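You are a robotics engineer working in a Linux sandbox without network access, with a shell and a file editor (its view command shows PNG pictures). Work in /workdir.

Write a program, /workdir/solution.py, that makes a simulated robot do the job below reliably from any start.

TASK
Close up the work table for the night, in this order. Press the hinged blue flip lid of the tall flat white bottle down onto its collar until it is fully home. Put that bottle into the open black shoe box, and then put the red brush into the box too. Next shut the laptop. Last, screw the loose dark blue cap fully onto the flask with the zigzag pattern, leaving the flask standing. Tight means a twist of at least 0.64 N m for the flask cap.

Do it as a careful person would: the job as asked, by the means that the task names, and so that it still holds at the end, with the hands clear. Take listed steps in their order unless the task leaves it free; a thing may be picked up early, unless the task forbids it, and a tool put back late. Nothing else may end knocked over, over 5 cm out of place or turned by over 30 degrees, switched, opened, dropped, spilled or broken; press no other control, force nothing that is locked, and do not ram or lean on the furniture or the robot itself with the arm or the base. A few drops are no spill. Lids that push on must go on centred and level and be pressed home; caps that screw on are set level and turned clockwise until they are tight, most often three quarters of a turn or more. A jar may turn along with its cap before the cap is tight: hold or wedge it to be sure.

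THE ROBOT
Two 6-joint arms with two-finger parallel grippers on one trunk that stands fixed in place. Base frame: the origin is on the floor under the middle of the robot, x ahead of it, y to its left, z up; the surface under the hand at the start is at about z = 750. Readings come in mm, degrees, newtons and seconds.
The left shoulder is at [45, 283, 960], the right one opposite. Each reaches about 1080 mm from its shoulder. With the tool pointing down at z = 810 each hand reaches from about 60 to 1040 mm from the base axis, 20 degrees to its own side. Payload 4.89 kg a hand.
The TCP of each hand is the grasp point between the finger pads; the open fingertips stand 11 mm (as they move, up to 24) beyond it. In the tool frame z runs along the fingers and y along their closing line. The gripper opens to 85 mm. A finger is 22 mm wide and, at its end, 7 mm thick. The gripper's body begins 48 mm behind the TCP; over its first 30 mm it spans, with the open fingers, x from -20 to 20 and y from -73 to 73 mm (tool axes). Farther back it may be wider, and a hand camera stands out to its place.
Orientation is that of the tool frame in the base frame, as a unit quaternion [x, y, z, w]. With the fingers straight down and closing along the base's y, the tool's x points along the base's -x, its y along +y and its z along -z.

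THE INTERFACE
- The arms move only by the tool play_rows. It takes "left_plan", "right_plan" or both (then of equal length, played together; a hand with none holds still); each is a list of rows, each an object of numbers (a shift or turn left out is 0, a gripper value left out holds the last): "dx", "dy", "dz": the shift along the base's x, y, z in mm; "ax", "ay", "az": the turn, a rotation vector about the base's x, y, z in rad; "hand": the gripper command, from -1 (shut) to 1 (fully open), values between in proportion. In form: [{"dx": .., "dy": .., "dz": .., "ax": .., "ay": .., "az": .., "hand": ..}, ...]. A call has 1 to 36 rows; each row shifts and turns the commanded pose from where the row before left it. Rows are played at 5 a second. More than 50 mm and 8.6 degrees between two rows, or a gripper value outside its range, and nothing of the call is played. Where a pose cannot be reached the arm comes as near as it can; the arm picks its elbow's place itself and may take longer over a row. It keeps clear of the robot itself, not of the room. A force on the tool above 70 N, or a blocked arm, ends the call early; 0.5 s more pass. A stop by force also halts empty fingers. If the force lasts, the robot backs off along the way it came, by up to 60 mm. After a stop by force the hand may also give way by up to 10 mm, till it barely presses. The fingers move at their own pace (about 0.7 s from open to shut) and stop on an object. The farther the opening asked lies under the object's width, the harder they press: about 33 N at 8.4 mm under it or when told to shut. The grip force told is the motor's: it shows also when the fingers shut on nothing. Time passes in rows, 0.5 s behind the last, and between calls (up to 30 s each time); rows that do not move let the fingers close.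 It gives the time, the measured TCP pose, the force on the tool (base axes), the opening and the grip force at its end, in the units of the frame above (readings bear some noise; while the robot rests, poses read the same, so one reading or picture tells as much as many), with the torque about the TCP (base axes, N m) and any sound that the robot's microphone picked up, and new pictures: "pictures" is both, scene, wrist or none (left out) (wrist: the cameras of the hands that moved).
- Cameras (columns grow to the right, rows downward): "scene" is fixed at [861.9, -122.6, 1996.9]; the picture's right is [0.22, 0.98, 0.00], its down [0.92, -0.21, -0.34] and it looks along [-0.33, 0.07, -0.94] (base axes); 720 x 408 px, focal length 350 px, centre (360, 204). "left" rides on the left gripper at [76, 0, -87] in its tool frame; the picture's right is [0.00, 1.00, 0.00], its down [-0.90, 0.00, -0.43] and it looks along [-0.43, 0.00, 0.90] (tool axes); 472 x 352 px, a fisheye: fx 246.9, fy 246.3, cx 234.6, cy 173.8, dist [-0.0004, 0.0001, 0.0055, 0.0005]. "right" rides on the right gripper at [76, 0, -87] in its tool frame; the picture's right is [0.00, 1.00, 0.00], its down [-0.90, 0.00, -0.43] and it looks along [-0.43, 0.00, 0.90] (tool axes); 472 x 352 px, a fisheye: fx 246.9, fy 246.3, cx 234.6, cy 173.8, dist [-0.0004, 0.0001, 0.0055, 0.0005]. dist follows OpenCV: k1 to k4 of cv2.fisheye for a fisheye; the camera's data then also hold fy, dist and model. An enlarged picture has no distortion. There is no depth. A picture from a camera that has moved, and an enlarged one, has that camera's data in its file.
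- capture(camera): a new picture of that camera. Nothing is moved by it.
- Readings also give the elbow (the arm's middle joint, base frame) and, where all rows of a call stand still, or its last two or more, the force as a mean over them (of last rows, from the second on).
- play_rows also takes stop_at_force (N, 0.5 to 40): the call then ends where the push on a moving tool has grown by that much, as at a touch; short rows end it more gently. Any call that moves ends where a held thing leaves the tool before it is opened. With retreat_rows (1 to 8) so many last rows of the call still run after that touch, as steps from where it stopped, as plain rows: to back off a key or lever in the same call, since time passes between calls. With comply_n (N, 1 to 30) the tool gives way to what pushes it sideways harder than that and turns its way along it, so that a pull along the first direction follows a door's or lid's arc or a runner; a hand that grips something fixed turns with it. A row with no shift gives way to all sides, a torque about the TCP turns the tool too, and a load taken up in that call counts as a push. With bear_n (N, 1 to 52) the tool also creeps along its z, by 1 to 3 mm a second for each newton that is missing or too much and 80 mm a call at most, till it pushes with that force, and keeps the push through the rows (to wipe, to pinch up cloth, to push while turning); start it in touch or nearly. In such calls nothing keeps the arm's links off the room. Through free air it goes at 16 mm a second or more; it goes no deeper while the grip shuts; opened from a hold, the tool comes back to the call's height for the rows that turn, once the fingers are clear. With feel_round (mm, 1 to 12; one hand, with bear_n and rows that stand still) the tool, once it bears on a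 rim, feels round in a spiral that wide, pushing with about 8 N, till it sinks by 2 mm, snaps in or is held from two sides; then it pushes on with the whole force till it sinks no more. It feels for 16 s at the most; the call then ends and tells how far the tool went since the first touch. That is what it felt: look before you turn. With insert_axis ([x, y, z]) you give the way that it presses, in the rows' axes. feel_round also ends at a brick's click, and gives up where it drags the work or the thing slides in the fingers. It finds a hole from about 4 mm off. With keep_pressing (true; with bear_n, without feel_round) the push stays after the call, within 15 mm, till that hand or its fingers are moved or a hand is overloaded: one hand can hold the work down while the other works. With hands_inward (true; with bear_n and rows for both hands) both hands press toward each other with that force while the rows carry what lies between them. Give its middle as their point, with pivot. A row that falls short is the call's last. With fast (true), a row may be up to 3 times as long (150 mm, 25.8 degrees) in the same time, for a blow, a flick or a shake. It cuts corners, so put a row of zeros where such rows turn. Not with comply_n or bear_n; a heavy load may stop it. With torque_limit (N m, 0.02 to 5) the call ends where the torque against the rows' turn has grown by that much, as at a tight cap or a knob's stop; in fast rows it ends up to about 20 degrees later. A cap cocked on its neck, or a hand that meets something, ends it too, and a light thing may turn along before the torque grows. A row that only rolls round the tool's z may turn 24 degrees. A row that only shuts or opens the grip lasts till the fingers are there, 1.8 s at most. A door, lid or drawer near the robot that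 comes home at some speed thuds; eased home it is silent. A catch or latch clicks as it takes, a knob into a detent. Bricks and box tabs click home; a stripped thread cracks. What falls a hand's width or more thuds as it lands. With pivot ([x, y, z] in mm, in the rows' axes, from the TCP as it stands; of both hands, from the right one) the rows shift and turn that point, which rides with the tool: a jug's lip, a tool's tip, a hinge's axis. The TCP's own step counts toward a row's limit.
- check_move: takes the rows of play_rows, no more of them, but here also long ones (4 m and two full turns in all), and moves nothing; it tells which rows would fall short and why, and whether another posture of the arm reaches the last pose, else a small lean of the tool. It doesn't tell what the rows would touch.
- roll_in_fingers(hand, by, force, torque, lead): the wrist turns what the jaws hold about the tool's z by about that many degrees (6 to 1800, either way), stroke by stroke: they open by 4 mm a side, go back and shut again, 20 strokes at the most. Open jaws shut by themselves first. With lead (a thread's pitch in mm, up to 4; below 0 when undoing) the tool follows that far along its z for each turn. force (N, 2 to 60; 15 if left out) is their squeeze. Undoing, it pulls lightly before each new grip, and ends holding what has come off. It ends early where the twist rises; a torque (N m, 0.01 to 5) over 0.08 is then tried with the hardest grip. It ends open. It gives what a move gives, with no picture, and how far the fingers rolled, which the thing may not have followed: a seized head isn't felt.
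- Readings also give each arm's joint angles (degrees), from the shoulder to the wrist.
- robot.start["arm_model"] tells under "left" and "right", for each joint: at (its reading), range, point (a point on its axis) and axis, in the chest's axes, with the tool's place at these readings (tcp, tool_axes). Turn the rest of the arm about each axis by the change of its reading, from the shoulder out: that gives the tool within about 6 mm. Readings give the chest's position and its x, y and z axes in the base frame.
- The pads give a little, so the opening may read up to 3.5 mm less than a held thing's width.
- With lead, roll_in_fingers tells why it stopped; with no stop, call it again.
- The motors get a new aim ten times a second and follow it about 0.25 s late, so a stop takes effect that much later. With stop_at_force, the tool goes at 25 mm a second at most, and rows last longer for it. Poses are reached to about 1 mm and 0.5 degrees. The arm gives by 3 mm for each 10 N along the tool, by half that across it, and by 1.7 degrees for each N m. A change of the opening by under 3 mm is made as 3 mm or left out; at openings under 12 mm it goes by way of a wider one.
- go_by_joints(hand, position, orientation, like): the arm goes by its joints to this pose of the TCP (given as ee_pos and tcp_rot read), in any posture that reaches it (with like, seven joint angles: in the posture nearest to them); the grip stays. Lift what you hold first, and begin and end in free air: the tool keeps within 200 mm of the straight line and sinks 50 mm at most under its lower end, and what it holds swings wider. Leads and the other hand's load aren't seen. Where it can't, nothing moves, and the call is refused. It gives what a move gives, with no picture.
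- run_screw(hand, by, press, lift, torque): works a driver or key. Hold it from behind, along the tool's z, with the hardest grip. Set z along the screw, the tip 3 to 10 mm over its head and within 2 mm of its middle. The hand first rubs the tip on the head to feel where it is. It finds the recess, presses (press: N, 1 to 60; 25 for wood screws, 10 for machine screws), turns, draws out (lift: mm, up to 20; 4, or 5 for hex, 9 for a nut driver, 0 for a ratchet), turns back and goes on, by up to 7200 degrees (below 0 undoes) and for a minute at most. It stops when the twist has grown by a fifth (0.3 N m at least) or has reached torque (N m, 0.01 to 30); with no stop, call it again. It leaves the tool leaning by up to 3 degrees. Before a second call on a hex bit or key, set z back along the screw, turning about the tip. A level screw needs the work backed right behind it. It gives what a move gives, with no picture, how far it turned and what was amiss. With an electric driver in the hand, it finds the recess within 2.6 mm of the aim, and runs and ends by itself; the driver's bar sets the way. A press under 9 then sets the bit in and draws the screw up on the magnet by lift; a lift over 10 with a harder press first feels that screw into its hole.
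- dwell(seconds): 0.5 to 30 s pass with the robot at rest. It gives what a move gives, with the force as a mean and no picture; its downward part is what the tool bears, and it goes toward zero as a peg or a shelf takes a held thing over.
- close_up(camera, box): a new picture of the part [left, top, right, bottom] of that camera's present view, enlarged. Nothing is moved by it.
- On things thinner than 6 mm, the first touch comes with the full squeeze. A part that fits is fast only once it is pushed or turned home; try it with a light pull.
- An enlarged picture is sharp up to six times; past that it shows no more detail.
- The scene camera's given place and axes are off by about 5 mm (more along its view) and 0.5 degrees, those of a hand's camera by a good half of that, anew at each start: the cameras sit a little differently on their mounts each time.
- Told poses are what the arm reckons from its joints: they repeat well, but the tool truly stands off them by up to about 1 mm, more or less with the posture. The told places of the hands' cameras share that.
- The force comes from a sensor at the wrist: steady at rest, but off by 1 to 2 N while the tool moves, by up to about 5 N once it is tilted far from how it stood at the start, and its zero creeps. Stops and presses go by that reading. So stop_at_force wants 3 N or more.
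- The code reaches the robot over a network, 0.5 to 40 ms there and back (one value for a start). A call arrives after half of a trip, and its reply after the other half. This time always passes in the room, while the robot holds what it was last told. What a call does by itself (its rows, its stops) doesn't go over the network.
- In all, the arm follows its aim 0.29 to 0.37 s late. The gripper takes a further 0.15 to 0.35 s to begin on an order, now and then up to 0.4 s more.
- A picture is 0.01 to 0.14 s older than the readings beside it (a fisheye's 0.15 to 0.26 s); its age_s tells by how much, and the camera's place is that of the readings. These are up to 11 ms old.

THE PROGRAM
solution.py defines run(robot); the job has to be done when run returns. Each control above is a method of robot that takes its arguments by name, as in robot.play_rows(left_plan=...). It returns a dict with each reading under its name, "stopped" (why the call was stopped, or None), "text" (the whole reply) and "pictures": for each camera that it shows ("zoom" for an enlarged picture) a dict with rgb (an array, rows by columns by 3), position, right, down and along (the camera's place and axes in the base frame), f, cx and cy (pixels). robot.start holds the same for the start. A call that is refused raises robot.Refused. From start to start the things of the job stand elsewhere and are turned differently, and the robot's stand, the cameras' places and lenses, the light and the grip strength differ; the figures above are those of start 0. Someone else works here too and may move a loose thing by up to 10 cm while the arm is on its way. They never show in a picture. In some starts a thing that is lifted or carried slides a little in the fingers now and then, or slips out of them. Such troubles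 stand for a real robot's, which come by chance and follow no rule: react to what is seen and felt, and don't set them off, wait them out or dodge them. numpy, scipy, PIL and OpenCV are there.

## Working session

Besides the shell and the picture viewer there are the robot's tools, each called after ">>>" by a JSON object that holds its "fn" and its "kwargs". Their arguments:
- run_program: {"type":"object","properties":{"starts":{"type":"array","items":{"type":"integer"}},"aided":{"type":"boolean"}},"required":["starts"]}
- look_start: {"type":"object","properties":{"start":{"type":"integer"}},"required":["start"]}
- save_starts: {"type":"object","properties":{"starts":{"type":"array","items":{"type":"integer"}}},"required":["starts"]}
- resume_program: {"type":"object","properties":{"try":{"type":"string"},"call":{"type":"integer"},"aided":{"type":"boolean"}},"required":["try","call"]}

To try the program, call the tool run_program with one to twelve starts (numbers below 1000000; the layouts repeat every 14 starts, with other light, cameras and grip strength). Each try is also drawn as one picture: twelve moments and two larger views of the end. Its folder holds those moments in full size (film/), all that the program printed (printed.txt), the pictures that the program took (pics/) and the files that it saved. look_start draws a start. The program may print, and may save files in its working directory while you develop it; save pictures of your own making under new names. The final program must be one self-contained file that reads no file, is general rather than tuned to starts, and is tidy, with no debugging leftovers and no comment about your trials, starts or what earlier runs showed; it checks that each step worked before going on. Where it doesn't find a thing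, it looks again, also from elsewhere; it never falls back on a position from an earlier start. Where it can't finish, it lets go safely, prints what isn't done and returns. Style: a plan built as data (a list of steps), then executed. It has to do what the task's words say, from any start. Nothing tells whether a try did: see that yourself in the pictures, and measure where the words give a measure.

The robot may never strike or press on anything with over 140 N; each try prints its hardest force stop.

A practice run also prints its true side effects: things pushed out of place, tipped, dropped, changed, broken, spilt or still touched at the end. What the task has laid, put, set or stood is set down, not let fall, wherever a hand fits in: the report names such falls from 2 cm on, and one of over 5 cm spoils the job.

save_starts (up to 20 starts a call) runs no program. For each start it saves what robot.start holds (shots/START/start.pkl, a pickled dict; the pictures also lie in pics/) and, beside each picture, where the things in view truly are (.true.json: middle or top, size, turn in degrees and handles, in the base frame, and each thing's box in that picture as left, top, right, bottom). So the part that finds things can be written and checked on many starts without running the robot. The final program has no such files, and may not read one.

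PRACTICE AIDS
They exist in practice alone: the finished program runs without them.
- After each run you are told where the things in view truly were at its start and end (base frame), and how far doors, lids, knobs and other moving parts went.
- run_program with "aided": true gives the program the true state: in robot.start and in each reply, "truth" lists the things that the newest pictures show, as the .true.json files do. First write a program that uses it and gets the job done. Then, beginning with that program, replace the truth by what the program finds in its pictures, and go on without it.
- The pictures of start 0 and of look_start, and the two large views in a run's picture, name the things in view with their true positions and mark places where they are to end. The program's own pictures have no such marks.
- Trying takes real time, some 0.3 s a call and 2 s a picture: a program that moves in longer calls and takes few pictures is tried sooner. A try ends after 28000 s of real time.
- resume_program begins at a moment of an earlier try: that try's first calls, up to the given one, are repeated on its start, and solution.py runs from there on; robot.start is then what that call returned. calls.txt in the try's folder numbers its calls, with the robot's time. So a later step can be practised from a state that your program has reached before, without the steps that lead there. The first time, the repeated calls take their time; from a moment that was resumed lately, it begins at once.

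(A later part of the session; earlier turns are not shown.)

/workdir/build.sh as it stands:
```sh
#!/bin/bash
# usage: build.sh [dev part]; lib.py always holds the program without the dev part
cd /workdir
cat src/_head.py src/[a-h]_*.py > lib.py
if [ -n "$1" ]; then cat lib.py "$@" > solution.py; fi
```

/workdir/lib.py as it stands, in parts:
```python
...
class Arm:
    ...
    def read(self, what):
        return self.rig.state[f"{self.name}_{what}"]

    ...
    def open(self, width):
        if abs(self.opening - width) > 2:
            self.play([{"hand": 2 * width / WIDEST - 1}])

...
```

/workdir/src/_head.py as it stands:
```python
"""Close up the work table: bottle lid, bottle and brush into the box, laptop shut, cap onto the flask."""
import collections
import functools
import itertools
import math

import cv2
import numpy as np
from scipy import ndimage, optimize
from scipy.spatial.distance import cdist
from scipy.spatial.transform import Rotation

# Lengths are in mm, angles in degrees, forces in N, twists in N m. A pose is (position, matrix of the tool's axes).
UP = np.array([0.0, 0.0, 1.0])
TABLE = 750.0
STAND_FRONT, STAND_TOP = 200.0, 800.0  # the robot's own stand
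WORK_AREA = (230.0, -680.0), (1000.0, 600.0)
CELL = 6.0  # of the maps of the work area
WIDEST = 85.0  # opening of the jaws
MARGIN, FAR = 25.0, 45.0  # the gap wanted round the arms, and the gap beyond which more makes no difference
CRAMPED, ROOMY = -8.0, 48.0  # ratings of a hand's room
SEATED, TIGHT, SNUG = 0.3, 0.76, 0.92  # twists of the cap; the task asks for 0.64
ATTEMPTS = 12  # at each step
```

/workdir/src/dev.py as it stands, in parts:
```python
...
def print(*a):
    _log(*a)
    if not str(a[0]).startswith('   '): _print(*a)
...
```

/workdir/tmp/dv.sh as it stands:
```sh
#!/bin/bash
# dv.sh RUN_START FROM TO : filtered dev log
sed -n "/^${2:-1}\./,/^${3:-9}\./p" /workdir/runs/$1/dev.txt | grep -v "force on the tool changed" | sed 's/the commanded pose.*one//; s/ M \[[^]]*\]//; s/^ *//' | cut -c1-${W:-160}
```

>>> {"fn": "run_program", "kwargs": {"starts": [112,113,114,115,116,117,118,119,120,121,122,123]}}

```text
start 112: the program ran to its end; ended at 1925 s after 1134 calls; force stops 0; side effects: none; picture: runs/052_start112/film.png
truly, at the start (base frame, mm): cream cleaner flip lid middle [360.0, 52.0, 974.0], turned to 110.0 degrees (shut 0.0, open 150.0); cream cleaner middle [385.0, 35.0, 853.0], turned 56.0 degrees; shoe box middle [456.0, 375.0, 808.0], turned -173.0 degrees; red sole brush middle [726.0, 9.0, 770.0], turned 79.0 degrees; laptop lid middle [777.0, 268.0, 866.0], turned to 111.0 degrees (shut 0.0, open 111.0); zigzag-patterned flask middle [522.0, -465.0, 850.0], turned 49.0 degrees; foam cleaner pump middle [696.0, 77.0, 908.0], slid to -0.0 (shut 0.0, open 13.0); pump collar middle [700.0, 79.0, 823.0], turned -60.0 degrees; flask cap middle [500.0, -350.0, 761.0], turned 90.0 degrees; narrow detail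 brush middle [732.0, -327.0, 755.0], turned 107.0 degrees; stiff nylon shoe brush middle [725.0, -408.0, 768.0], turned 99.0 degrees; steel bowl middle [737.0, -143.0, 798.0], turned 90.0 degrees
truly, at the end (base frame, mm): cream cleaner flip lid middle [356.0, 363.0, 964.0], turned to -0.0 degrees (shut 0.0, open 150.0); cream cleaner middle [356.0, 364.0, 857.0], turned -84.0 degrees; shoe box middle [456.0, 375.0, 808.0], turned -173.0 degrees; red sole brush middle [618.0, 11.0, 770.0], turned 75.0 degrees; laptop lid middle [777.0, 268.0, 866.0], turned to 111.0 degrees (shut 0.0, open 111.0); zigzag-patterned flask middle [522.0, -465.0, 850.0], turned 49.0 degrees
truly, parts that move: cream cleaner flip lid turns from 0 (shut) to 150 (open) degrees: 110 at the start, -0 to 110 on the way, -0 at the end; laptop lid turns from 0 (shut) to 111 (open) degrees: 111 at the start, 111 to 111 on the way, 111 at the end; foam cleaner pump slides from 0 (shut) to 13 (open) mm: -0 at the start, -0 to -0 on the way, -0 at the end; laptop esc key slides from 0 (shut) to 2 (open) mm: -0 at the start, -0 to -0 on the way, -0 at the end; laptop f one key slides from 0 (shut) to 2 (open) mm: -0 at the start, -0 to -0 on the way, -0 at the end; laptop f two key slides from 0 (shut) to 2 (open) mm: -0 at the start, -0 to -0 on the way, -0 at the end; laptop grave key slides from 0 (shut) to 2 (open) mm: -0 at the start, -0 to -0 on the way, -0 at the end; laptop f three key slides from 0 (shut) to 2 (open) mm: -0 at the start, -0 to -0 on the way, -0 at the end
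1. find the things on the table
2. press the bottle's flip lid home
  the flip lid was pressed down to -0.2 mm from home
3. put the bottle into the box
4. put the brush into the box
  there is no room to put the brush into the box
  there is no room to put the brush into the box
  there is no room to put the brush into the box
  there is no room to put the brush into the box
  there is no room to put the brush into the box
  there is no room to put the brush into the box
  there is no room to put the brush into the box
  there is no room to put the brush into the box
  there is no room to put the brush into the box
  there is no room to put the brush into the box
  there is no room to put the brush into the box
  there is no room to put the brush into the box
Not done: put the brush into the box; shut the laptop; screw the cap onto the flask

start 113: the program ran to its end; ended at 635 s after 353 calls; force stops 0; side effects: none; picture: runs/052_start113/film.png
truly, at the start (base frame, mm): cream cleaner flip lid middle [514.0, 150.0, 974.0], turned to 110.0 degrees (shut 0.0, open 150.0); cream cleaner middle [543.0, 141.0, 853.0], turned 74.0 degrees; shoe box middle [435.0, 434.0, 808.0], turned -165.0 degrees; red sole brush middle [676.0, 9.0, 770.0], turned 78.0 degrees; laptop lid middle [728.0, 268.0, 866.0], turned to 111.0 degrees (shut 0.0, open 111.0); zigzag-patterned flask middle [453.0, -151.0, 850.0], turned 52.0 degrees; foam cleaner pump middle [646.0, 77.0, 908.0], slid to -0.0 (shut 0.0, open 13.0); pump collar middle [650.0, 79.0, 823.0], turned -60.0 degrees
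truly, at the end (base frame, mm): cream cleaner flip lid middle [530.0, 459.0, 964.0], turned to -0.0 degrees (shut 0.0, open 150.0); cream cleaner middle [530.0, 459.0, 857.0], turned 107.0 degrees; shoe box middle [435.0, 434.0, 808.0], turned -165.0 degrees; red sole brush middle [398.0, 423.0, 774.0], turned -75.0 degrees; laptop lid middle [873.0, 228.0, 771.0], turned to -0.0 degrees (shut 0.0, open 111.0); zigzag-patterned flask middle [452.0, -152.0, 850.0], turned 49.0 degrees
truly, parts that move: cream cleaner flip lid turns from 0 (shut) to 150 (open) degrees: 110 at the start, -0 to 110 on the way, -0 at the end; laptop lid turns from 0 (shut) to 111 (open) degrees: 111 at the start, -0 to 111 on the way, -0 at the end; foam cleaner pump slides from 0 (shut) to 13 (open) mm: -0 at the start, -0 to -0 on the way, -0 at the end; tongue of the black right trainer turns from 0 (shut) to 50 (open) degrees: -0 at the start, -0 to -0 on the way, -0 at the end; tongue of the black left trainer turns from 0 (shut) to 50 (open) degrees: -0 at the start, -0 to -0 on the way, -0 at the end; laptop grave key slides from 0 (shut) to 2 (open) mm: -0 at the start, -0 to -0 on the way, -0 at the end; laptop one key slides from 0 (shut) to 2 (open) mm: -0 at the start, -0 to -0 on the way, -0 at the end; laptop two key slides from 0 (shut) to 2 (open) mm: -0 at the start, -0 to -0 on the way, -0 at the end
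1. find the things on the table
2. press the bottle's flip lid home
  the flip lid was pressed down to +0.8 mm from home
3. put the bottle into the box
4. put the brush into the box
5. shut the laptop
  the laptop's lid was pressed down to +2.0 mm from shut
6. screw the cap onto the flask
  the cap met a twist of 0.92 N m after 354 degrees
7. take the hands clear
Done.

start 114: the program ran to its end; ended at 628 s after 331 calls; force stops 0; side effects: none; picture: runs/052_start114/film.png
truly, at the start (base frame, mm): cream cleaner flip lid middle [496.0, -111.0, 974.0], turned to 110.0 degrees (shut 0.0, open 150.0); cream cleaner middle [488.0, -140.0, 853.0], turned -15.0 degrees; shoe box middle [509.0, 306.0, 808.0], turned -146.0 degrees; red sole brush middle [676.0, 9.0, 770.0], turned 78.0 degrees; laptop lid middle [728.0, 268.0, 866.0], turned to 111.0 degrees (shut 0.0, open 111.0); zigzag-patterned flask middle [412.0, -243.0, 850.0], turned -95.0 degrees; foam cleaner pump middle [646.0, 77.0, 908.0], slid to -0.0 (shut 0.0, open 13.0); pump collar middle [650.0, 79.0, 823.0], turned -60.0 degrees; foam cleaner bottle middle [650.0, 79.0, 812.0], turned -60.0 degrees; steel bowl middle [687.0, -144.0, 798.0], turned 90.0 degrees
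truly, at the end (base frame, mm): cream cleaner flip lid middle [425.0, 251.0, 964.0], turned to -0.0 degrees (shut 0.0, open 150.0); cream cleaner middle [425.0, 251.0, 857.0], turned -57.0 degrees; shoe box middle [509.0, 306.0, 808.0], turned -146.0 degrees; red sole brush middle [551.0, 334.0, 774.0], turned -57.0 degrees; laptop lid middle [873.0, 228.0, 771.0], turned to -0.0 degrees (shut 0.0, open 111.0); zigzag-patterned flask middle [412.0, -243.0, 850.0], turned -96.0 degrees
truly, parts that move: cream cleaner flip lid turns from 0 (shut) to 150 (open) degrees: 110 at the start, -0 to 110 on the way, -0 at the end; laptop lid turns from 0 (shut) to 111 (open) degrees: 111 at the start, -0 to 111 on the way, -0 at the end; foam cleaner pump slides from 0 (shut) to 13 (open) mm: -0 at the start, -0 to -0 on the way, -0 at the end; laptop f one key slides from 0 (shut) to 2 (open) mm: -0 at the start, -0 to -0 on the way, -0 at the end; laptop f two key slides from 0 (shut) to 2 (open) mm: -0 at the start, -0 to -0 on the way, -0 at the end; laptop grave key slides from 0 (shut) to 2 (open) mm: -0 at the start, -0 to -0 on the way, -0 at the end; laptop one key slides from 0 (shut) to 2 (open) mm: -0 at the start, -0 to -0 on the way, -0 at the end; laptop f three key slides from 0 (shut) to 2 (open) mm: -0 at the start, -0 to -0 on the way, -0 at the end
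1. find the things on the table
2. press the bottle's flip lid home
  the flip lid was pressed down to -0.2 mm from home
3. put the bottle into the box
4. put the brush into the box
5. shut the laptop
  the laptop's lid was pressed down to +1.5 mm from shut
6. screw the cap onto the flask
  the cap met a twist of 0.92 N m after 349 degrees
7. take the hands clear
Done.

start 115: the program ran to its end; ended at 825 s after 445 calls; force stops 0; side effects: none; picture: runs/052_start115/film.png
truly, at the start (base frame, mm): cream cleaner flip lid middle [499.0, -156.0, 974.0], turned to 110.0 degrees (shut 0.0, open 150.0); cream cleaner middle [471.0, -168.0, 853.0], turned -66.0 degrees; shoe box middle [433.0, 177.0, 808.0], turned -104.0 degrees; red sole brush middle [676.0, 9.0, 770.0], turned 78.0 degrees; laptop lid middle [728.0, 268.0, 866.0], turned to 111.0 degrees (shut 0.0, open 111.0); zigzag-patterned flask middle [345.0, -115.0, 850.0], turned -173.0 degrees; foam cleaner pump middle [646.0, 77.0, 908.0], slid to -0.0 (shut 0.0, open 13.0); pump collar middle [650.0, 79.0, 823.0], turned -60.0 degrees; foam cleaner bottle middle [650.0, 79.0, 812.0], turned -60.0 degrees
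truly, at the end (base frame, mm): cream cleaner flip lid middle [405.0, 80.0, 964.0], turned to -0.0 degrees (shut 0.0, open 150.0); cream cleaner middle [406.0, 81.0, 857.0], turned -14.0 degrees; shoe box middle [433.0, 177.0, 808.0], turned -104.0 degrees; red sole brush middle [443.0, 215.0, 774.0], turned -15.0 degrees; laptop lid middle [873.0, 228.0, 771.0], turned to -0.0 degrees (shut 0.0, open 111.0); zigzag-patterned flask middle [343.0, -115.0, 850.0], turned -173.0 degrees
truly, parts that move: cream cleaner flip lid turns from 0 (shut) to 150 (open) degrees: 110 at the start, -0 to 110 on the way, -0 at the end; laptop lid turns from 0 (shut) to 111 (open) degrees: 111 at the start, -0 to 111 on the way, -0 at the end; foam cleaner pump slides from 0 (shut) to 13 (open) mm: -0 at the start, -0 to -0 on the way, -0 at the end; laptop grave key slides from 0 (shut) to 2 (open) mm: -0 at the start, -0 to -0 on the way, -0 at the end; laptop one key slides from 0 (shut) to 2 (open) mm: -0 at the start, -0 to -0 on the way, -0 at the end; laptop two key slides from 0 (shut) to 2 (open) mm: -0 at the start, -0 to -0 on the way, -0 at the end; laptop three key slides from 0 (shut) to 2 (open) mm: -0 at the start, -0 to -0 on the way, -0 at the end; laptop tab key slides from 0 (shut) to 2 (open) mm: -0 at the start, -0 to -0 on the way, -0 at the end
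1. find the things on the table
2. press the bottle's flip lid home
  the flip lid was pressed down to -0.1 mm from home
3. put the bottle into the box
4. put the brush into the box
  the brush is no longer where it was
5. shut the laptop
  the laptop's lid was pressed down to +2.0 mm from shut
6. screw the cap onto the flask
  the cap met a twist of 0.92 N m after 350 degrees
7. take the hands clear
Done.

start 116: the program ran to its end; ended at 666 s after 355 calls; force stops 0; side effects: none; picture: runs/052_start116/film.png
truly, at the start (base frame, mm): cream cleaner flip lid middle [431.0, 109.0, 974.0], turned to 110.0 degrees (shut 0.0, open 150.0); cream cleaner middle [431.0, 79.0, 853.0], turned -1.0 degrees; shoe box middle [429.0, 289.0, 808.0], turned 103.0 degrees; red sole brush middle [676.0, 59.0, 770.0], turned 78.0 degrees; laptop lid middle [728.0, 318.0, 866.0], turned to 111.0 degrees (shut 0.0, open 111.0); zigzag-patterned flask middle [436.0, -89.0, 850.0], turned -26.0 degrees; foam cleaner pump middle [646.0, 127.0, 908.0], slid to -0.0 (shut 0.0, open 13.0); pump collar middle [650.0, 129.0, 823.0], turned -60.0 degrees; foam cleaner bottle middle [650.0, 129.0, 812.0], turned -60.0 degrees; laptop backspace key middle [852.0, 411.0, 765.0], slid to -0.0 (shut 0.0, open 2.0)
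truly, at the end (base frame, mm): cream cleaner flip lid middle [407.0, 387.0, 964.0], turned to -0.0 degrees (shut 0.0, open 150.0); cream cleaner middle [407.0, 388.0, 857.0], turned 13.0 degrees; shoe box middle [429.0, 289.0, 808.0], turned 103.0 degrees; red sole brush middle [439.0, 249.0, 774.0], turned -168.0 degrees; laptop lid middle [873.0, 278.0, 771.0], turned to -0.0 degrees (shut 0.0, open 111.0); zigzag-patterned flask middle [436.0, -88.0, 850.0], turned -40.0 degrees
truly, parts that move: cream cleaner flip lid turns from 0 (shut) to 150 (open) degrees: 110 at the start, -0 to 110 on the way, -0 at the end; laptop lid turns from 0 (shut) to 111 (open) degrees: 111 at the start, -0 to 111 on the way, -0 at the end; foam cleaner pump slides from 0 (shut) to 13 (open) mm: -0 at the start, -0 to -0 on the way, -0 at the end; laptop backspace key slides from 0 (shut) to 2 (open) mm: -0 at the start, -0 to -0 on the way, -0 at the end; tongue of the black right trainer turns from 0 (shut) to 50 (open) degrees: -0 at the start, -0 to -0 on the way, -0 at the end; tongue of the black left trainer turns from 0 (shut) to 50 (open) degrees: -0 at the start, -0 to -0 on the way, -0 at the end; laptop grave key slides from 0 (shut) to 2 (open) mm: -0 at the start, -0 to -0 on the way, -0 at the end; laptop one key slides from 0 (shut) to 2 (open) mm: -0 at the start, -0 to -0 on the way, -0 at the end
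1. find the things on the table
2. press the bottle's flip lid home
  the flip lid was pressed down to +0.2 mm from home
3. put the bottle into the box
4. put the brush into the box
  the brush is no longer where it was
5. shut the laptop
  the laptop's lid was pressed down to +2.0 mm from shut
6. screw the cap onto the flask
  the cap met a twist of 0.92 N m after 363 degrees
7. take the hands clear
Done.

start 117: the program ran to its end; ended at 739 s after 372 calls; force stops 0; side effects: none; picture: runs/052_start117/film.png
truly, at the start (base frame, mm): cream cleaner flip lid middle [389.0, -5.0, 974.0], turned to 110.0 degrees (shut 0.0, open 150.0); cream cleaner middle [415.0, 11.0, 853.0], turned 121.0 degrees; shoe box middle [397.0, 332.0, 808.0], turned -172.0 degrees; red sole brush middle [676.0, 9.0, 770.0], turned 78.0 degrees; laptop lid middle [728.0, 268.0, 866.0], turned to 111.0 degrees (shut 0.0, open 111.0); zigzag-patterned flask middle [376.0, -235.0, 850.0], turned -119.0 degrees; foam cleaner pump middle [646.0, 77.0, 908.0], slid to -0.0 (shut 0.0, open 13.0); pump collar middle [650.0, 79.0, 823.0], turned -60.0 degrees; steel bowl middle [687.0, -144.0, 798.0], turned 90.0 degrees; flask cap middle [450.0, -350.0, 761.0], turned 90.0 degrees; foam cleaner bottle middle [650.0, 79.0, 812.0], turned -60.0 degrees; narrow detail brush middle [682.0, -327.0, 755.0], turned 107.0 degrees
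truly, at the end (base frame, mm): cream cleaner flip lid middle [298.0, 319.0, 964.0], turned to -0.0 degrees (shut 0.0, open 150.0); cream cleaner middle [298.0, 319.0, 857.0], turned 99.0 degrees; shoe box middle [397.0, 332.0, 808.0], turned -172.0 degrees; red sole brush middle [435.0, 337.0, 774.0], turned 98.0 degrees; laptop lid middle [873.0, 228.0, 771.0], turned to -0.0 degrees (shut 0.0, open 111.0); zigzag-patterned flask middle [376.0, -236.0, 850.0], turned -125.0 degrees
truly, parts that move: cream cleaner flip lid turns from 0 (shut) to 150 (open) degrees: 110 at the start, -0 to 110 on the way, -0 at the end; laptop lid turns from 0 (shut) to 111 (open) degrees: 111 at the start, -0 to 111 on the way, -0 at the end; foam cleaner pump slides from 0 (shut) to 13 (open) mm: -0 at the start, -0 to -0 on the way, -0 at the end; tongue of the black right trainer turns from 0 (shut) to 50 (open) degrees: -0 at the start, -0 to -0 on the way, -0 at the end; tongue of the black left trainer turns from 0 (shut) to 50 (open) degrees: -0 at the start, -0 to -0 on the way, -0 at the end; laptop grave key slides from 0 (shut) to 2 (open) mm: -0 at the start, -0 to -0 on the way, -0 at the end; laptop one key slides from 0 (shut) to 2 (open) mm: -0 at the start, -0 to -0 on the way, -0 at the end; laptop two key slides from 0 (shut) to 2 (open) mm: -0 at the start, -0 to -0 on the way, -0 at the end
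1. find the things on the table
2. press the bottle's flip lid home
  the flip lid was pressed down to -0.2 mm from home
3. put the bottle into the box
4. put the brush into the box
  the brush is no longer where it was
5. shut the laptop
  the laptop's lid was pressed down to +1.5 mm from shut
6. screw the cap onto the flask
  the cap met a twist of 0.76 N m after 355 degrees
7. take the hands clear
Done.

start 118: the program ran to its end; ended at 882 s after 452 calls; force stops 0; side effects: none; picture: runs/052_start118/film.png
truly, at the start (base frame, mm): cream cleaner flip lid middle [504.0, -11.0, 974.0], turned to 110.0 degrees (shut 0.0, open 150.0); cream cleaner middle [534.0, -11.0, 853.0], turned 90.0 degrees; shoe box middle [596.0, 355.0, 808.0], turned 90.0 degrees; red sole brush middle [676.0, -41.0, 770.0], turned 78.0 degrees; laptop lid middle [728.0, 218.0, 866.0], turned to 111.0 degrees (shut 0.0, open 111.0); zigzag-patterned flask middle [392.0, -107.0, 850.0], turned -31.0 degrees; foam cleaner pump middle [646.0, 27.0, 908.0], slid to -0.0 (shut 0.0, open 13.0); pump collar middle [650.0, 29.0, 823.0], turned -60.0 degrees; foam cleaner bottle middle [650.0, 29.0, 812.0], turned -60.0 degrees
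truly, at the end (base frame, mm): cream cleaner flip lid middle [600.0, 454.0, 964.0], turned to -0.0 degrees (shut 0.0, open 150.0); cream cleaner middle [600.0, 455.0, 857.0], turned -3.0 degrees; shoe box middle [596.0, 355.0, 808.0], turned 90.0 degrees; red sole brush middle [597.0, 305.0, 774.0], turned 179.0 degrees; laptop lid middle [873.0, 178.0, 771.0], turned to -0.0 degrees (shut 0.0, open 111.0); zigzag-patterned flask middle [392.0, -107.0, 850.0], turned -33.0 degrees
truly, parts that move: cream cleaner flip lid turns from 0 (shut) to 150 (open) degrees: 110 at the start, -0 to 110 on the way, -0 at the end; laptop lid turns from 0 (shut) to 111 (open) degrees: 111 at the start, -0 to 111 on the way, -0 at the end; foam cleaner pump slides from 0 (shut) to 13 (open) mm: -0 at the start, -0 to -0 on the way, -0 at the end; tongue of the black right trainer turns from 0 (shut) to 50 (open) degrees: -0 at the start, -0 to -0 on the way, -0 at the end; laptop grave key slides from 0 (shut) to 2 (open) mm: -0 at the start, -0 to -0 on the way, -0 at the end; laptop tab key slides from 0 (shut) to 2 (open) mm: -0 at the start, -0 to -0 on the way, -0 at the end; tongue of the black left trainer turns from 0 (shut) to 50 (open) degrees: -0 at the start, -0 to -0 on the way, -0 at the end; laptop f one key slides from 0 (shut) to 2 (open) mm: -0 at the start, -0 to -0 on the way, -0 at the end
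1. find the things on the table
2. press the bottle's flip lid home
  the flip lid was pressed down to +1.4 mm from home
3. put the bottle into the box
4. put the brush into the box
  the brush is no longer where it was
5. shut the laptop
  the laptop's lid was pressed down to +2.9 mm from shut
6. screw the cap onto the flask
  the cap slipped out of the fingers
  the cap met a twist of 0.92 N m after 352 degrees
7. take the hands clear
Done.

start 119: the program ran to its end; ended at 631 s after 344 calls; force stops 0; side effects: none; picture: runs/052_start119/film.png
truly, at the start (base frame, mm): cream cleaner flip lid middle [309.0, 92.0, 974.0], turned to 110.0 degrees (shut 0.0, open 150.0); cream cleaner middle [339.0, 94.0, 853.0], turned 93.0 degrees; shoe box middle [398.0, 338.0, 808.0], turned -44.0 degrees; red sole brush middle [676.0, 9.0, 770.0], turned 78.0 degrees; laptop lid middle [728.0, 268.0, 866.0], turned to 111.0 degrees (shut 0.0, open 111.0); zigzag-patterned flask middle [470.0, -91.0, 850.0], turned -54.0 degrees; foam cleaner pump middle [646.0, 77.0, 908.0], slid to -0.0 (shut 0.0, open 13.0); pump collar middle [650.0, 79.0, 823.0], turned -60.0 degrees; steel bowl middle [687.0, -144.0, 798.0], turned 90.0 degrees; foam cleaner bottle middle [650.0, 79.0, 812.0], turned -60.0 degrees
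truly, at the end (base frame, mm): cream cleaner flip lid middle [326.0, 406.0, 964.0], turned to -0.0 degrees (shut 0.0, open 150.0); cream cleaner middle [327.0, 406.0, 857.0], turned -134.0 degrees; shoe box middle [398.0, 338.0, 808.0], turned -44.0 degrees; red sole brush middle [432.0, 303.0, 774.0], turned -133.0 degrees; laptop lid middle [873.0, 228.0, 771.0], turned to -0.0 degrees (shut 0.0, open 111.0); zigzag-patterned flask middle [468.0, -90.0, 850.0], turned -64.0 degrees
truly, parts that move: cream cleaner flip lid turns from 0 (shut) to 150 (open) degrees: 110 at the start, -0 to 110 on the way, -0 at the end; laptop lid turns from 0 (shut) to 111 (open) degrees: 111 at the start, -0 to 111 on the way, -0 at the end; foam cleaner pump slides from 0 (shut) to 13 (open) mm: -0 at the start, -0 to -0 on the way, -0 at the end; tongue of the black right trainer turns from 0 (shut) to 50 (open) degrees: -0 at the start, -0 to -0 on the way, -0 at the end; tongue of the black left trainer turns from 0 (shut) to 50 (open) degrees: -0 at the start, -0 to -0 on the way, -0 at the end; laptop grave key slides from 0 (shut) to 2 (open) mm: -0 at the start, -0 to -0 on the way, -0 at the end; laptop one key slides from 0 (shut) to 2 (open) mm: -0 at the start, -0 to -0 on the way, -0 at the end; laptop two key slides from 0 (shut) to 2 (open) mm: -0 at the start, -0 to -0 on the way, -0 at the end
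1. find the things on the table
2. press the bottle's flip lid home
  the flip lid was pressed down to +0.0 mm from home
3. put the bottle into the box
4. put the brush into the box
5. shut the laptop
  the laptop's lid was pressed down to +1.6 mm from shut
6. screw the cap onto the flask
  the cap met a twist of 0.76 N m after 363 degrees
7. take the hands clear
Done.

start 120: the program ran to its end; ended at 679 s after 349 calls; force stops 0; side effects: none; picture: runs/052_start120/film.png
truly, at the start (base frame, mm): cream cleaner flip lid middle [545.0, -30.0, 974.0], turned to 110.0 degrees (shut 0.0, open 150.0); cream cleaner middle [570.0, -13.0, 853.0], turned 123.0 degrees; shoe box middle [538.0, 328.0, 808.0], turned 130.0 degrees; red sole brush middle [726.0, 9.0, 770.0], turned 78.0 degrees; laptop lid middle [778.0, 268.0, 866.0], turned to 111.0 degrees (shut 0.0, open 111.0); zigzag-patterned flask middle [434.0, -146.0, 850.0], turned -143.0 degrees; foam cleaner pump middle [696.0, 77.0, 908.0], slid to -0.0 (shut 0.0, open 13.0); pump collar middle [700.0, 79.0, 823.0], turned -60.0 degrees
truly, at the end (base frame, mm): cream cleaner flip lid middle [476.0, 406.0, 964.0], turned to -0.0 degrees (shut 0.0, open 150.0); cream cleaner middle [475.0, 406.0, 857.0], turned 40.0 degrees; shoe box middle [538.0, 328.0, 808.0], turned 130.0 degrees; red sole brush middle [563.0, 300.0, 774.0], turned -140.0 degrees; laptop lid middle [923.0, 228.0, 771.0], turned to -0.0 degrees (shut 0.0, open 111.0); zigzag-patterned flask middle [433.0, -147.0, 850.0], turned -146.0 degrees
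truly, parts that move: cream cleaner flip lid turns from 0 (shut) to 150 (open) degrees: 110 at the start, -0 to 110 on the way, -0 at the end; laptop lid turns from 0 (shut) to 111 (open) degrees: 111 at the start, -0 to 111 on the way, -0 at the end; foam cleaner pump slides from 0 (shut) to 13 (open) mm: -0 at the start, -0 to -0 on the way, -0 at the end; laptop three key slides from 0 (shut) to 2 (open) mm: -0 at the start, -0 to -0 on the way, -0 at the end; laptop tab key slides from 0 (shut) to 2 (open) mm: -0 at the start, -0 to -0 on the way, -0 at the end; laptop caps key slides from 0 (shut) to 2 (open) mm: -0 at the start, -0 to -0 on the way, -0 at the end; laptop five key slides from 0 (shut) to 2 (open) mm: -0 at the start, -0 to -0 on the way, -0 at the end; laptop r key slides from 0 (shut) to 2 (open) mm: -0 at the start, -0 to -0 on the way, -0 at the end
1. find the things on the table
2. press the bottle's flip lid home
  the flip lid was pressed down to +0.3 mm from home
3. put the bottle into the box
4. put the brush into the box
5. shut the laptop
  the laptop's lid was pressed down to +2.0 mm from shut
6. screw the cap onto the flask
  the cap met a twist of 0.92 N m after 352 degrees
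7. take the hands clear
Done.

start 121: the program ran to its end; ended at 625 s after 344 calls; force stops 0; side effects: none; picture: runs/052_start121/film.png
truly, at the start (base frame, mm): cream cleaner flip lid middle [325.0, 116.0, 974.0], turned to 110.0 degrees (shut 0.0, open 150.0); cream cleaner middle [296.0, 125.0, 853.0], turned -107.0 degrees; shoe box middle [529.0, 395.0, 808.0], turned 167.0 degrees; red sole brush middle [676.0, 59.0, 770.0], turned 78.0 degrees; laptop lid middle [728.0, 318.0, 866.0], turned to 111.0 degrees (shut 0.0, open 111.0); zigzag-patterned flask middle [474.0, -95.0, 850.0], turned -126.0 degrees; foam cleaner pump middle [646.0, 127.0, 908.0], slid to -0.0 (shut 0.0, open 13.0); steel bowl middle [687.0, -94.0, 798.0], turned 90.0 degrees; pump collar middle [650.0, 129.0, 823.0], turned -60.0 degrees; flask cap middle [450.0, -300.0, 761.0], turned 90.0 degrees; narrow detail brush middle [682.0, -277.0, 755.0], turned 107.0 degrees
truly, at the end (base frame, mm): cream cleaner flip lid middle [431.0, 416.0, 964.0], turned to -0.0 degrees (shut 0.0, open 150.0); cream cleaner middle [431.0, 416.0, 857.0], turned 79.0 degrees; shoe box middle [529.0, 395.0, 808.0], turned 167.0 degrees; red sole brush middle [566.0, 387.0, 774.0], turned -102.0 degrees; laptop lid middle [873.0, 278.0, 771.0], turned to -0.0 degrees (shut 0.0, open 111.0); zigzag-patterned flask middle [474.0, -96.0, 850.0], turned -131.0 degrees
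truly, parts that move: cream cleaner flip lid turns from 0 (shut) to 150 (open) degrees: 110 at the start, -0 to 110 on the way, -0 at the end; laptop lid turns from 0 (shut) to 111 (open) degrees: 111 at the start, -0 to 111 on the way, -0 at the end; foam cleaner pump slides from 0 (shut) to 13 (open) mm: -0 at the start, -0 to -0 on the way, -0 at the end; tongue of the black right trainer turns from 0 (shut) to 50 (open) degrees: -0 at the start, -0 to -0 on the way, -0 at the end; tongue of the black left trainer turns from 0 (shut) to 50 (open) degrees: -0 at the start, -0 to -0 on the way, -0 at the end; laptop grave key slides from 0 (shut) to 2 (open) mm: -0 at the start, -0 to -0 on the way, -0 at the end; laptop one key slides from 0 (shut) to 2 (open) mm: -0 at the start, -0 to -0 on the way, -0 at the end; laptop tab key slides from 0 (shut) to 2 (open) mm: -0 at the start, -0 to -0 on the way, -0 at the end
1. find the things on the table
2. press the bottle's flip lid home
  the flip lid was pressed down to +0.0 mm from home
3. put the bottle into the box
4. put the brush into the box
5. shut the laptop
  the laptop's lid was pressed down to +1.4 mm from shut
6. screw the cap onto the flask
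  the cap met a twist of 0.92 N m after 355 degrees
7. take the hands clear
Done.

start 122: the program ran to its end; ended at 658 s after 346 calls; force stops 0; side effects: none; picture: runs/052_start122/film.png
truly, at the start (base frame, mm): cream cleaner flip lid middle [373.0, -214.0, 974.0], turned to 110.0 degrees (shut 0.0, open 150.0); cream cleaner middle [343.0, -220.0, 853.0], turned -78.0 degrees; shoe box middle [428.0, 386.0, 808.0], turned -39.0 degrees; red sole brush middle [676.0, 9.0, 770.0], turned 78.0 degrees; laptop lid middle [728.0, 268.0, 866.0], turned to 111.0 degrees (shut 0.0, open 111.0); zigzag-patterned flask middle [434.0, -89.0, 850.0], turned -152.0 degrees; foam cleaner pump middle [646.0, 77.0, 908.0], slid to -0.0 (shut 0.0, open 13.0); steel bowl middle [687.0, -144.0, 798.0], turned 90.0 degrees; pump collar middle [650.0, 79.0, 823.0], turned -60.0 degrees; flask cap middle [450.0, -350.0, 761.0], turned 90.0 degrees; narrow detail brush middle [682.0, -327.0, 755.0], turned 107.0 degrees
truly, at the end (base frame, mm): cream cleaner flip lid middle [352.0, 451.0, 964.0], turned to -0.0 degrees (shut 0.0, open 150.0); cream cleaner middle [352.0, 451.0, 857.0], turned -130.0 degrees; shoe box middle [428.0, 386.0, 808.0], turned -39.0 degrees; red sole brush middle [467.0, 355.0, 774.0], turned -129.0 degrees; laptop lid middle [873.0, 228.0, 771.0], turned to -0.0 degrees (shut 0.0, open 111.0); zigzag-patterned flask middle [435.0, -87.0, 850.0], turned -162.0 degrees
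truly, parts that move: cream cleaner flip lid turns from 0 (shut) to 150 (open) degrees: 110 at the start, -0 to 110 on the way, -0 at the end; laptop lid turns from 0 (shut) to 111 (open) degrees: 111 at the start, -0 to 111 on the way, -0 at the end; foam cleaner pump slides from 0 (shut) to 13 (open) mm: -0 at the start, -0 to -0 on the way, -0 at the end; tongue of the black right trainer turns from 0 (shut) to 50 (open) degrees: -0 at the start, -0 to -0 on the way, -0 at the end; tongue of the black left trainer turns from 0 (shut) to 50 (open) degrees: -0 at the start, -0 to -0 on the way, -0 at the end; laptop esc key slides from 0 (shut) to 2 (open) mm: -0 at the start, -0 to -0 on the way, -0 at the end; laptop f one key slides from 0 (shut) to 2 (open) mm: -0 at the start, -0 to -0 on the way, -0 at the end; laptop f two key slides from 0 (shut) to 2 (open) mm: -0 at the start, -0 to -0 on the way, -0 at the end
1. find the things on the table
2. press the bottle's flip lid home
  the flip lid was pressed down to +0.2 mm from home
3. put the bottle into the box
4. put the brush into the box
5. shut the laptop
  the laptop's lid was pressed down to +1.6 mm from shut
6. screw the cap onto the flask
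  the cap met a twist of 0.76 N m after 356 degrees
7. take the hands clear
Done.

start 123: the program ran to its end; ended at 633 s after 342 calls; force stops 0; side effects: none; picture: runs/052_start123/film.png
truly, at the start (base frame, mm): cream cleaner flip lid middle [481.0, -114.0, 974.0], turned to 110.0 degrees (shut 0.0, open 150.0); cream cleaner middle [463.0, -139.0, 853.0], turned -36.0 degrees; shoe box middle [497.0, 350.0, 808.0], turned -56.0 degrees; red sole brush middle [618.0, 124.0, 770.0], turned 97.0 degrees; laptop lid middle [777.0, 218.0, 866.0], turned to 111.0 degrees (shut 0.0, open 111.0); zigzag-patterned flask middle [467.0, -489.0, 850.0], turned -102.0 degrees; foam cleaner pump middle [696.0, 27.0, 908.0], slid to -0.0 (shut 0.0, open 13.0); pump collar middle [700.0, 29.0, 823.0], turned -60.0 degrees; steel bowl middle [737.0, -193.0, 798.0], turned 90.0 degrees; narrow detail brush middle [732.0, -377.0, 755.0], turned 107.0 degrees; flask cap middle [500.0, -400.0, 761.0], turned 90.0 degrees; stiff nylon shoe brush middle [725.0, -458.0, 768.0], turned 99.0 degrees; foam cleaner bottle middle [700.0, 29.0, 812.0], turned -60.0 degrees; horsehair shoe brush middle [721.0, -526.0, 772.0], turned 99.0 degrees
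truly, at the end (base frame, mm): cream cleaner flip lid middle [552.0, 267.0, 964.0], turned to -0.0 degrees (shut 0.0, open 150.0); cream cleaner middle [551.0, 267.0, 857.0], turned 34.0 degrees; shoe box middle [497.0, 350.0, 808.0], turned -56.0 degrees; red sole brush middle [468.0, 390.0, 774.0], turned 34.0 degrees; laptop lid middle [923.0, 178.0, 771.0], turned to -0.0 degrees (shut 0.0, open 111.0); zigzag-patterned flask middle [466.0, -487.0, 850.0], turned -109.0 degrees; flask cap middle [466.0, -487.0, 962.0], turned -25.0 degrees
truly, parts that move: cream cleaner flip lid turns from 0 (shut) to 150 (open) degrees: 110 at the start, -0 to 110 on the way, -0 at the end; laptop lid turns from 0 (shut) to 111 (open) degrees: 111 at the start, -0 to 111 on the way, -0 at the end; foam cleaner pump slides from 0 (shut) to 13 (open) mm: -0 at the start, -0 to -0 on the way, -0 at the end; laptop one key slides from 0 (shut) to 2 (open) mm: -0 at the start, -0 to -0 on the way, -0 at the end; laptop grave key slides from 0 (shut) to 2 (open) mm: -0 at the start, -0 to -0 on the way, -0 at the end; laptop two key slides from 0 (shut) to 2 (open) mm: -0 at the start, -0 to -0 on the way, -0 at the end; laptop four key slides from 0 (shut) to 2 (open) mm: -0 at the start, -0 to -0 on the way, -0 at the end; laptop five key slides from 0 (shut) to 2 (open) mm: -0 at the start, -0 to -0 on the way, -0 at the end
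1. find the things on the table
2. press the bottle's flip lid home
  the flip lid was pressed down to +0.2 mm from home
3. put the bottle into the box
4. put the brush into the box
5. shut the laptop
  the laptop's lid was pressed down to +1.1 mm from shut
6. screw the cap onto the flask
  the cap met a twist of 0.76 N m after 356 degrees
7. take the hands clear
Done.
```

```bash
cd /workdir; printf '\nATTEMPTS = 1\n' > tmp/x_one.py; ./build.sh src/dev.py tmp/x_one.py
```

```text
(no output)
```

>>> {"fn": "run_program", "kwargs": {"starts": [112], "aided": true}}

```text
start 112: the program ran to its end; ended at 283 s after 156 calls; force stops 0; side effects: none; picture: runs/053_start112/film.png
truly, at the start (base frame, mm): cream cleaner flip lid middle [360.0, 52.0, 974.0], turned to 110.0 degrees (shut 0.0, open 150.0); cream cleaner middle [385.0, 35.0, 853.0], turned 56.0 degrees; shoe box middle [456.0, 375.0, 808.0], turned -173.0 degrees; red sole brush middle [726.0, 9.0, 770.0], turned 79.0 degrees; laptop lid middle [777.0, 268.0, 866.0], turned to 111.0 degrees (shut 0.0, open 111.0); zigzag-patterned flask middle [522.0, -465.0, 850.0], turned 49.0 degrees; foam cleaner pump middle [696.0, 77.0, 908.0], slid to -0.0 (shut 0.0, open 13.0); pump collar middle [700.0, 79.0, 823.0], turned -60.0 degrees; flask cap middle [500.0, -350.0, 761.0], turned 90.0 degrees; narrow detail brush middle [732.0, -327.0, 755.0], turned 107.0 degrees; stiff nylon shoe brush middle [725.0, -408.0, 768.0], turned 99.0 degrees; steel bowl middle [737.0, -143.0, 798.0], turned 90.0 degrees
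truly, at the end (base frame, mm): cream cleaner flip lid middle [356.0, 363.0, 964.0], turned to -0.0 degrees (shut 0.0, open 150.0); cream cleaner middle [357.0, 363.0, 857.0], turned -84.0 degrees; shoe box middle [456.0, 375.0, 808.0], turned -173.0 degrees; red sole brush middle [645.0, -18.0, 770.0], turned 80.0 degrees; laptop lid middle [777.0, 268.0, 866.0], turned to 111.0 degrees (shut 0.0, open 111.0); zigzag-patterned flask middle [522.0, -465.0, 850.0], turned 49.0 degrees
truly, parts that move: cream cleaner flip lid turns from 0 (shut) to 150 (open) degrees: 110 at the start, -0 to 110 on the way, -0 at the end; laptop lid turns from 0 (shut) to 111 (open) degrees: 111 at the start, 111 to 111 on the way, 111 at the end; foam cleaner pump slides from 0 (shut) to 13 (open) mm: -0 at the start, -0 to -0 on the way, -0 at the end; laptop esc key slides from 0 (shut) to 2 (open) mm: -0 at the start, -0 to -0 on the way, -0 at the end; laptop f one key slides from 0 (shut) to 2 (open) mm: -0 at the start, -0 to -0 on the way, -0 at the end; laptop f two key slides from 0 (shut) to 2 (open) mm: -0 at the start, -0 to -0 on the way, -0 at the end; laptop grave key slides from 0 (shut) to 2 (open) mm: -0 at the start, -0 to -0 on the way, -0 at the end; laptop f three key slides from 0 (shut) to 2 (open) mm: -0 at the start, -0 to -0 on the way, -0 at the end
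1. find the things on the table
2. press the bottle's flip lid home
  the flip lid was pressed down to +0.0 mm from home
3. put the bottle into the box
4. put the brush into the box
  the brush is no longer where it was
Not done: put the brush into the box; shut the laptop; screw the cap onto the flask
```

```bash
cd /workdir; W=150 tmp/dv.sh 053_start112 3 5 | grep -v hold
```

```text
3. put the bottle into the box
[find 73] box 3v True q1.00 [455. 374.   6.] err [-0.6 -0.9 -1.3]
[find 82] bottle 3v True q0.95 [386.  34. 325.   0.] err [ 0.6 -0.9 -0.7  0. ]
[best] put the bottle into the box: 61 of 9/11 ['left'] [45]
[best] put the bottle into the box: 53 of 4/8 [] []
[find 117] box 3v True q0.77 [457. 374.   6.] err [ 1.  -1.3 -0.7]
[find 126] bottle 3v True q0.95 [357. 362. 186.   0.] err [-0.2 -1.2 -0.3  0. ]
4. put the brush into the box
[find 135] box 3v True q0.77 [457. 375.   6.] err [ 1.2 -0.4 -1. ]
[find 144] brush 3v True q0.88 [727.   8. 168.] err [ 0.8 -0.9 -1.1]
[best] take the brush: -2 of 16/16 ['left'] [-13]
[truth 152] red sole brush [726.0, 9.0, 770.0] -> [645.0, -18.0, 770.0] yaw 79.0->80.0 tilt 0
[still 154] brush False q0.00
[find 154] brush 1v True q0.97 [643. -21. 170.] err [-1.6 -3.5 -0.4]
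the brush is no longer where it was
Not done: put the brush into the box; shut the laptop; screw the cap onto the flask
cpu 22
```

```bash
cd /workdir; ls runs/052_start112 ; ls runs/052_start112/pics | wc -l; sed -n 140,200p runs/052_start112/calls.txt | grep -v "dwell\|capture" | cut -c1-150; cat logv.py
```

```text
calls.txt
film
film.png
pics
printed.txt
solution.py
556
142 258.4 s play_rows
145 264.9 s play_rows
146 269.8 s play_rows
149 272.9 s play_rows
152 276.0 s play_rows
155 279.0 s play_rows
158 282.2 s play_rows
159 283.2 s play_rows
160 285.2 s play_rows
161 295.1 s play_rows
162 296.3 s play_rows
163 298.6 s play_rows
164 299.6 s play_rows
165 300.8 s play_rows
166 302.9 s play_rows
167 306.6 s play_rows
168 308.0 s play_rows
171 313.3 s play_rows
174 318.2 s play_rows
177 324.8 s play_rows
178 329.6 s play_rows
181 332.6 s play_rows
184 335.7 s play_rows
187 338.8 s play_rows
190 342.0 s play_rows
191 343.2 s play_rows
192 344.1 s play_rows
193 348.9 s play_rows
194 349.7 s play_rows
195 350.7 s play_rows
196 353.1 s play_rows
197 354.2 s play_rows
198 355.4 s play_rows
199 357.5 s play_rows
200 360.5 s play_rows
"""dev: rebuild views from a run's log.pkl"""
import pickle, glob, numpy as np, tr
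def load(run):
    d=glob.glob(f'/workdir/runs/{run}*')[0] if not run.startswith('runs') else run
    return pickle.load(open(d+'/log.pkl','rb')), int(d.split('start')[-1].split('_')[0])
def views(run, L, calls=None):
    log,i=load(run); st=tr.start(i%14)
    class R: start=st
    rig=L.Rig(R); vs=[]
    for n,name,args,pics,state,T,extra in log:
        if calls is not None and n not in calls: continue
        rig.state.update(state)
        for a,(s,l) in zip(rig.arms,extra): a.load=l
        arm=[a for a in rig.arms if a.name==args['camera']][0] if args.get('camera') in ('left','right') else None
        for k,p in pics.items():
            v=L.View(p, [] if k=='zoom' else np.vstack([a.body() for a in rig.arms]))
            v.n=n; v.raw=p['rgb']; v.T=T; v.pose=arm.pose if arm else None; v.kind=k; v.state=state
            vs.append(v)
    return vs
```

View /workdir/runs/052_start112/film.png

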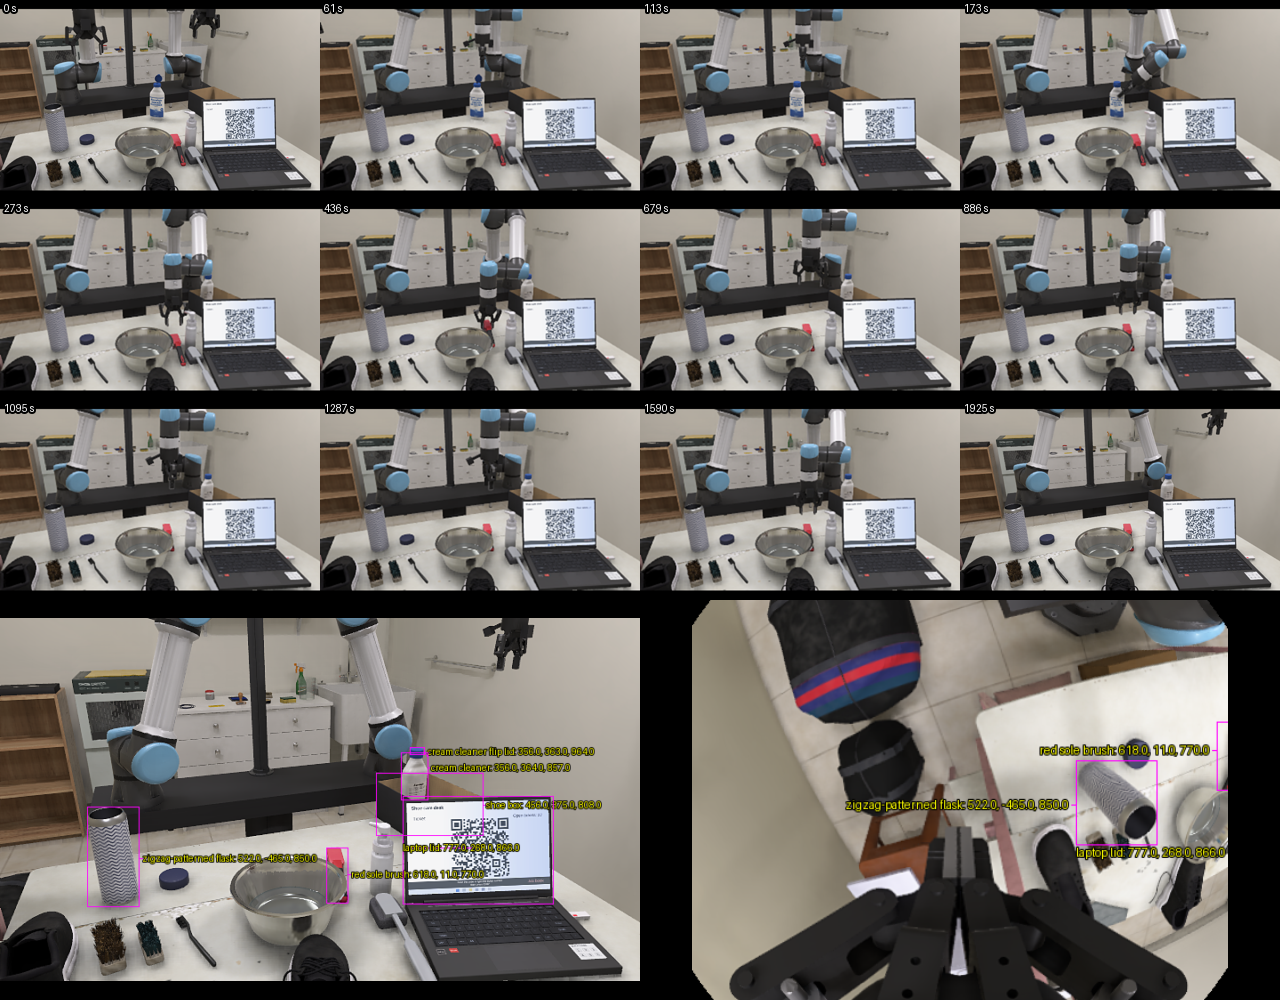

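```bash
cd /workdir; ls runs/052_start112/pics | head -8; python3 - <<'EOF'
import json,glob
f=sorted(glob.glob('/workdir/runs/052_start112/pics/*.json'))[4]; print(f,open(f).read()[:700])
EOF
ls runs/052_start112/pics/*.png | sed 's/.*\///' | head -48 | tr '\n' ' '; cat fake.py | head -40
```

```text
000_left.json
000_left.png
000_right.json
000_right.png
000_scene.json
000_scene.png
005_left.json
005_left.png
/workdir/runs/052_start112/pics/008_left.json {"position": [324.6, 129.2, 1246.6], "right": [-0.0007, 1.0, -0.0003], "down": [0.9025, 0.0008, 0.4308], "along": [0.4308, 0.0001, -0.9025], "f": 246.9, "cx": 234.6, "cy": 173.8, "fy": 246.3, "dist": [-0.0004, 0.0001, 0.0055, 0.0005], "model": "fisheye", "age_s": 0.191}
000_left.png 000_right.png 000_scene.png 005_left.png 008_left.png 012_left.png 015_left.png 019_left.png 024_right.png 028_right.png 031_right.png 035_right.png 038_right.png 044_left.png 048_left.png 051_left.png 057_right.png 062_right.png 074_left.png 077_left.png 081_left.png 084_left.png 088_left.png 091_left.png 095_left.png 098_left.png 1001_left.png 1004_left.png 1007_left.png 1021_left.png 1024_left.png 1027_left.png 102_left.png 1030_left.png 1033_left.png 1036_left.png 1039_left.png 1042_left.png 1045_left.png 1050_left.png 1053_left.png 1056_left.png 1059_left.png 106_left.png 1073_left.png 1076_left.png 1079_left.png 1083_left.png """kinematic stand-in for the robot (dev only)"""
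import numpy as np, copy
from scipy.spatial.transform import Rotation
class Fake:
    class Refused(Exception): pass
    def __init__(s, start, K):
        s.start=start; s.st=dict(start); s.K={n:K(start['arm_model'][n],np.array(start['chest position'])) for n in ('left','right')}; s.rows=0; s.log=[]
    def play_rows(s, left_plan=None, right_plan=None, **k):
        for n,pl in (('left',left_plan),('right',right_plan)):
            if not pl: continue
            assert len(pl)<=36
            p=np.array(s.st[n+'_ee_pos'],float); R=Rotation.from_quat(s.st[n+'_tcp_rot'])
            for r in pl:
                d=np.array([r.get(a,0) for a in ('dx','dy','dz')]); w=np.array([r.get(a,0) for a in ('ax','ay','az')])
                assert np.linalg.norm(d)<=50 and np.degrees(np.linalg.norm(w))<=8.6,(d,w)
                p=p+d; R=Rotation.from_rotvec(w)*R; s.rows+=1
                if 'hand' in r: s.st[n+'_grip_width']=(r['hand']+1)*42.5
            q=s.K[n].solve(p,R.as_matrix()); j=np.zeros(7); j[s.K[n].real]=q
            s.st.update({n+'_ee_pos':p.tolist(),n+'_tcp_rot':R.as_quat().tolist(),n+'_joint angles':j.tolist()})
        s.st['stopped']=None
        return dict(s.st)
    def dwell(s,seconds): return dict(s.st)
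    def capture(s,camera): return dict(s.st)
```

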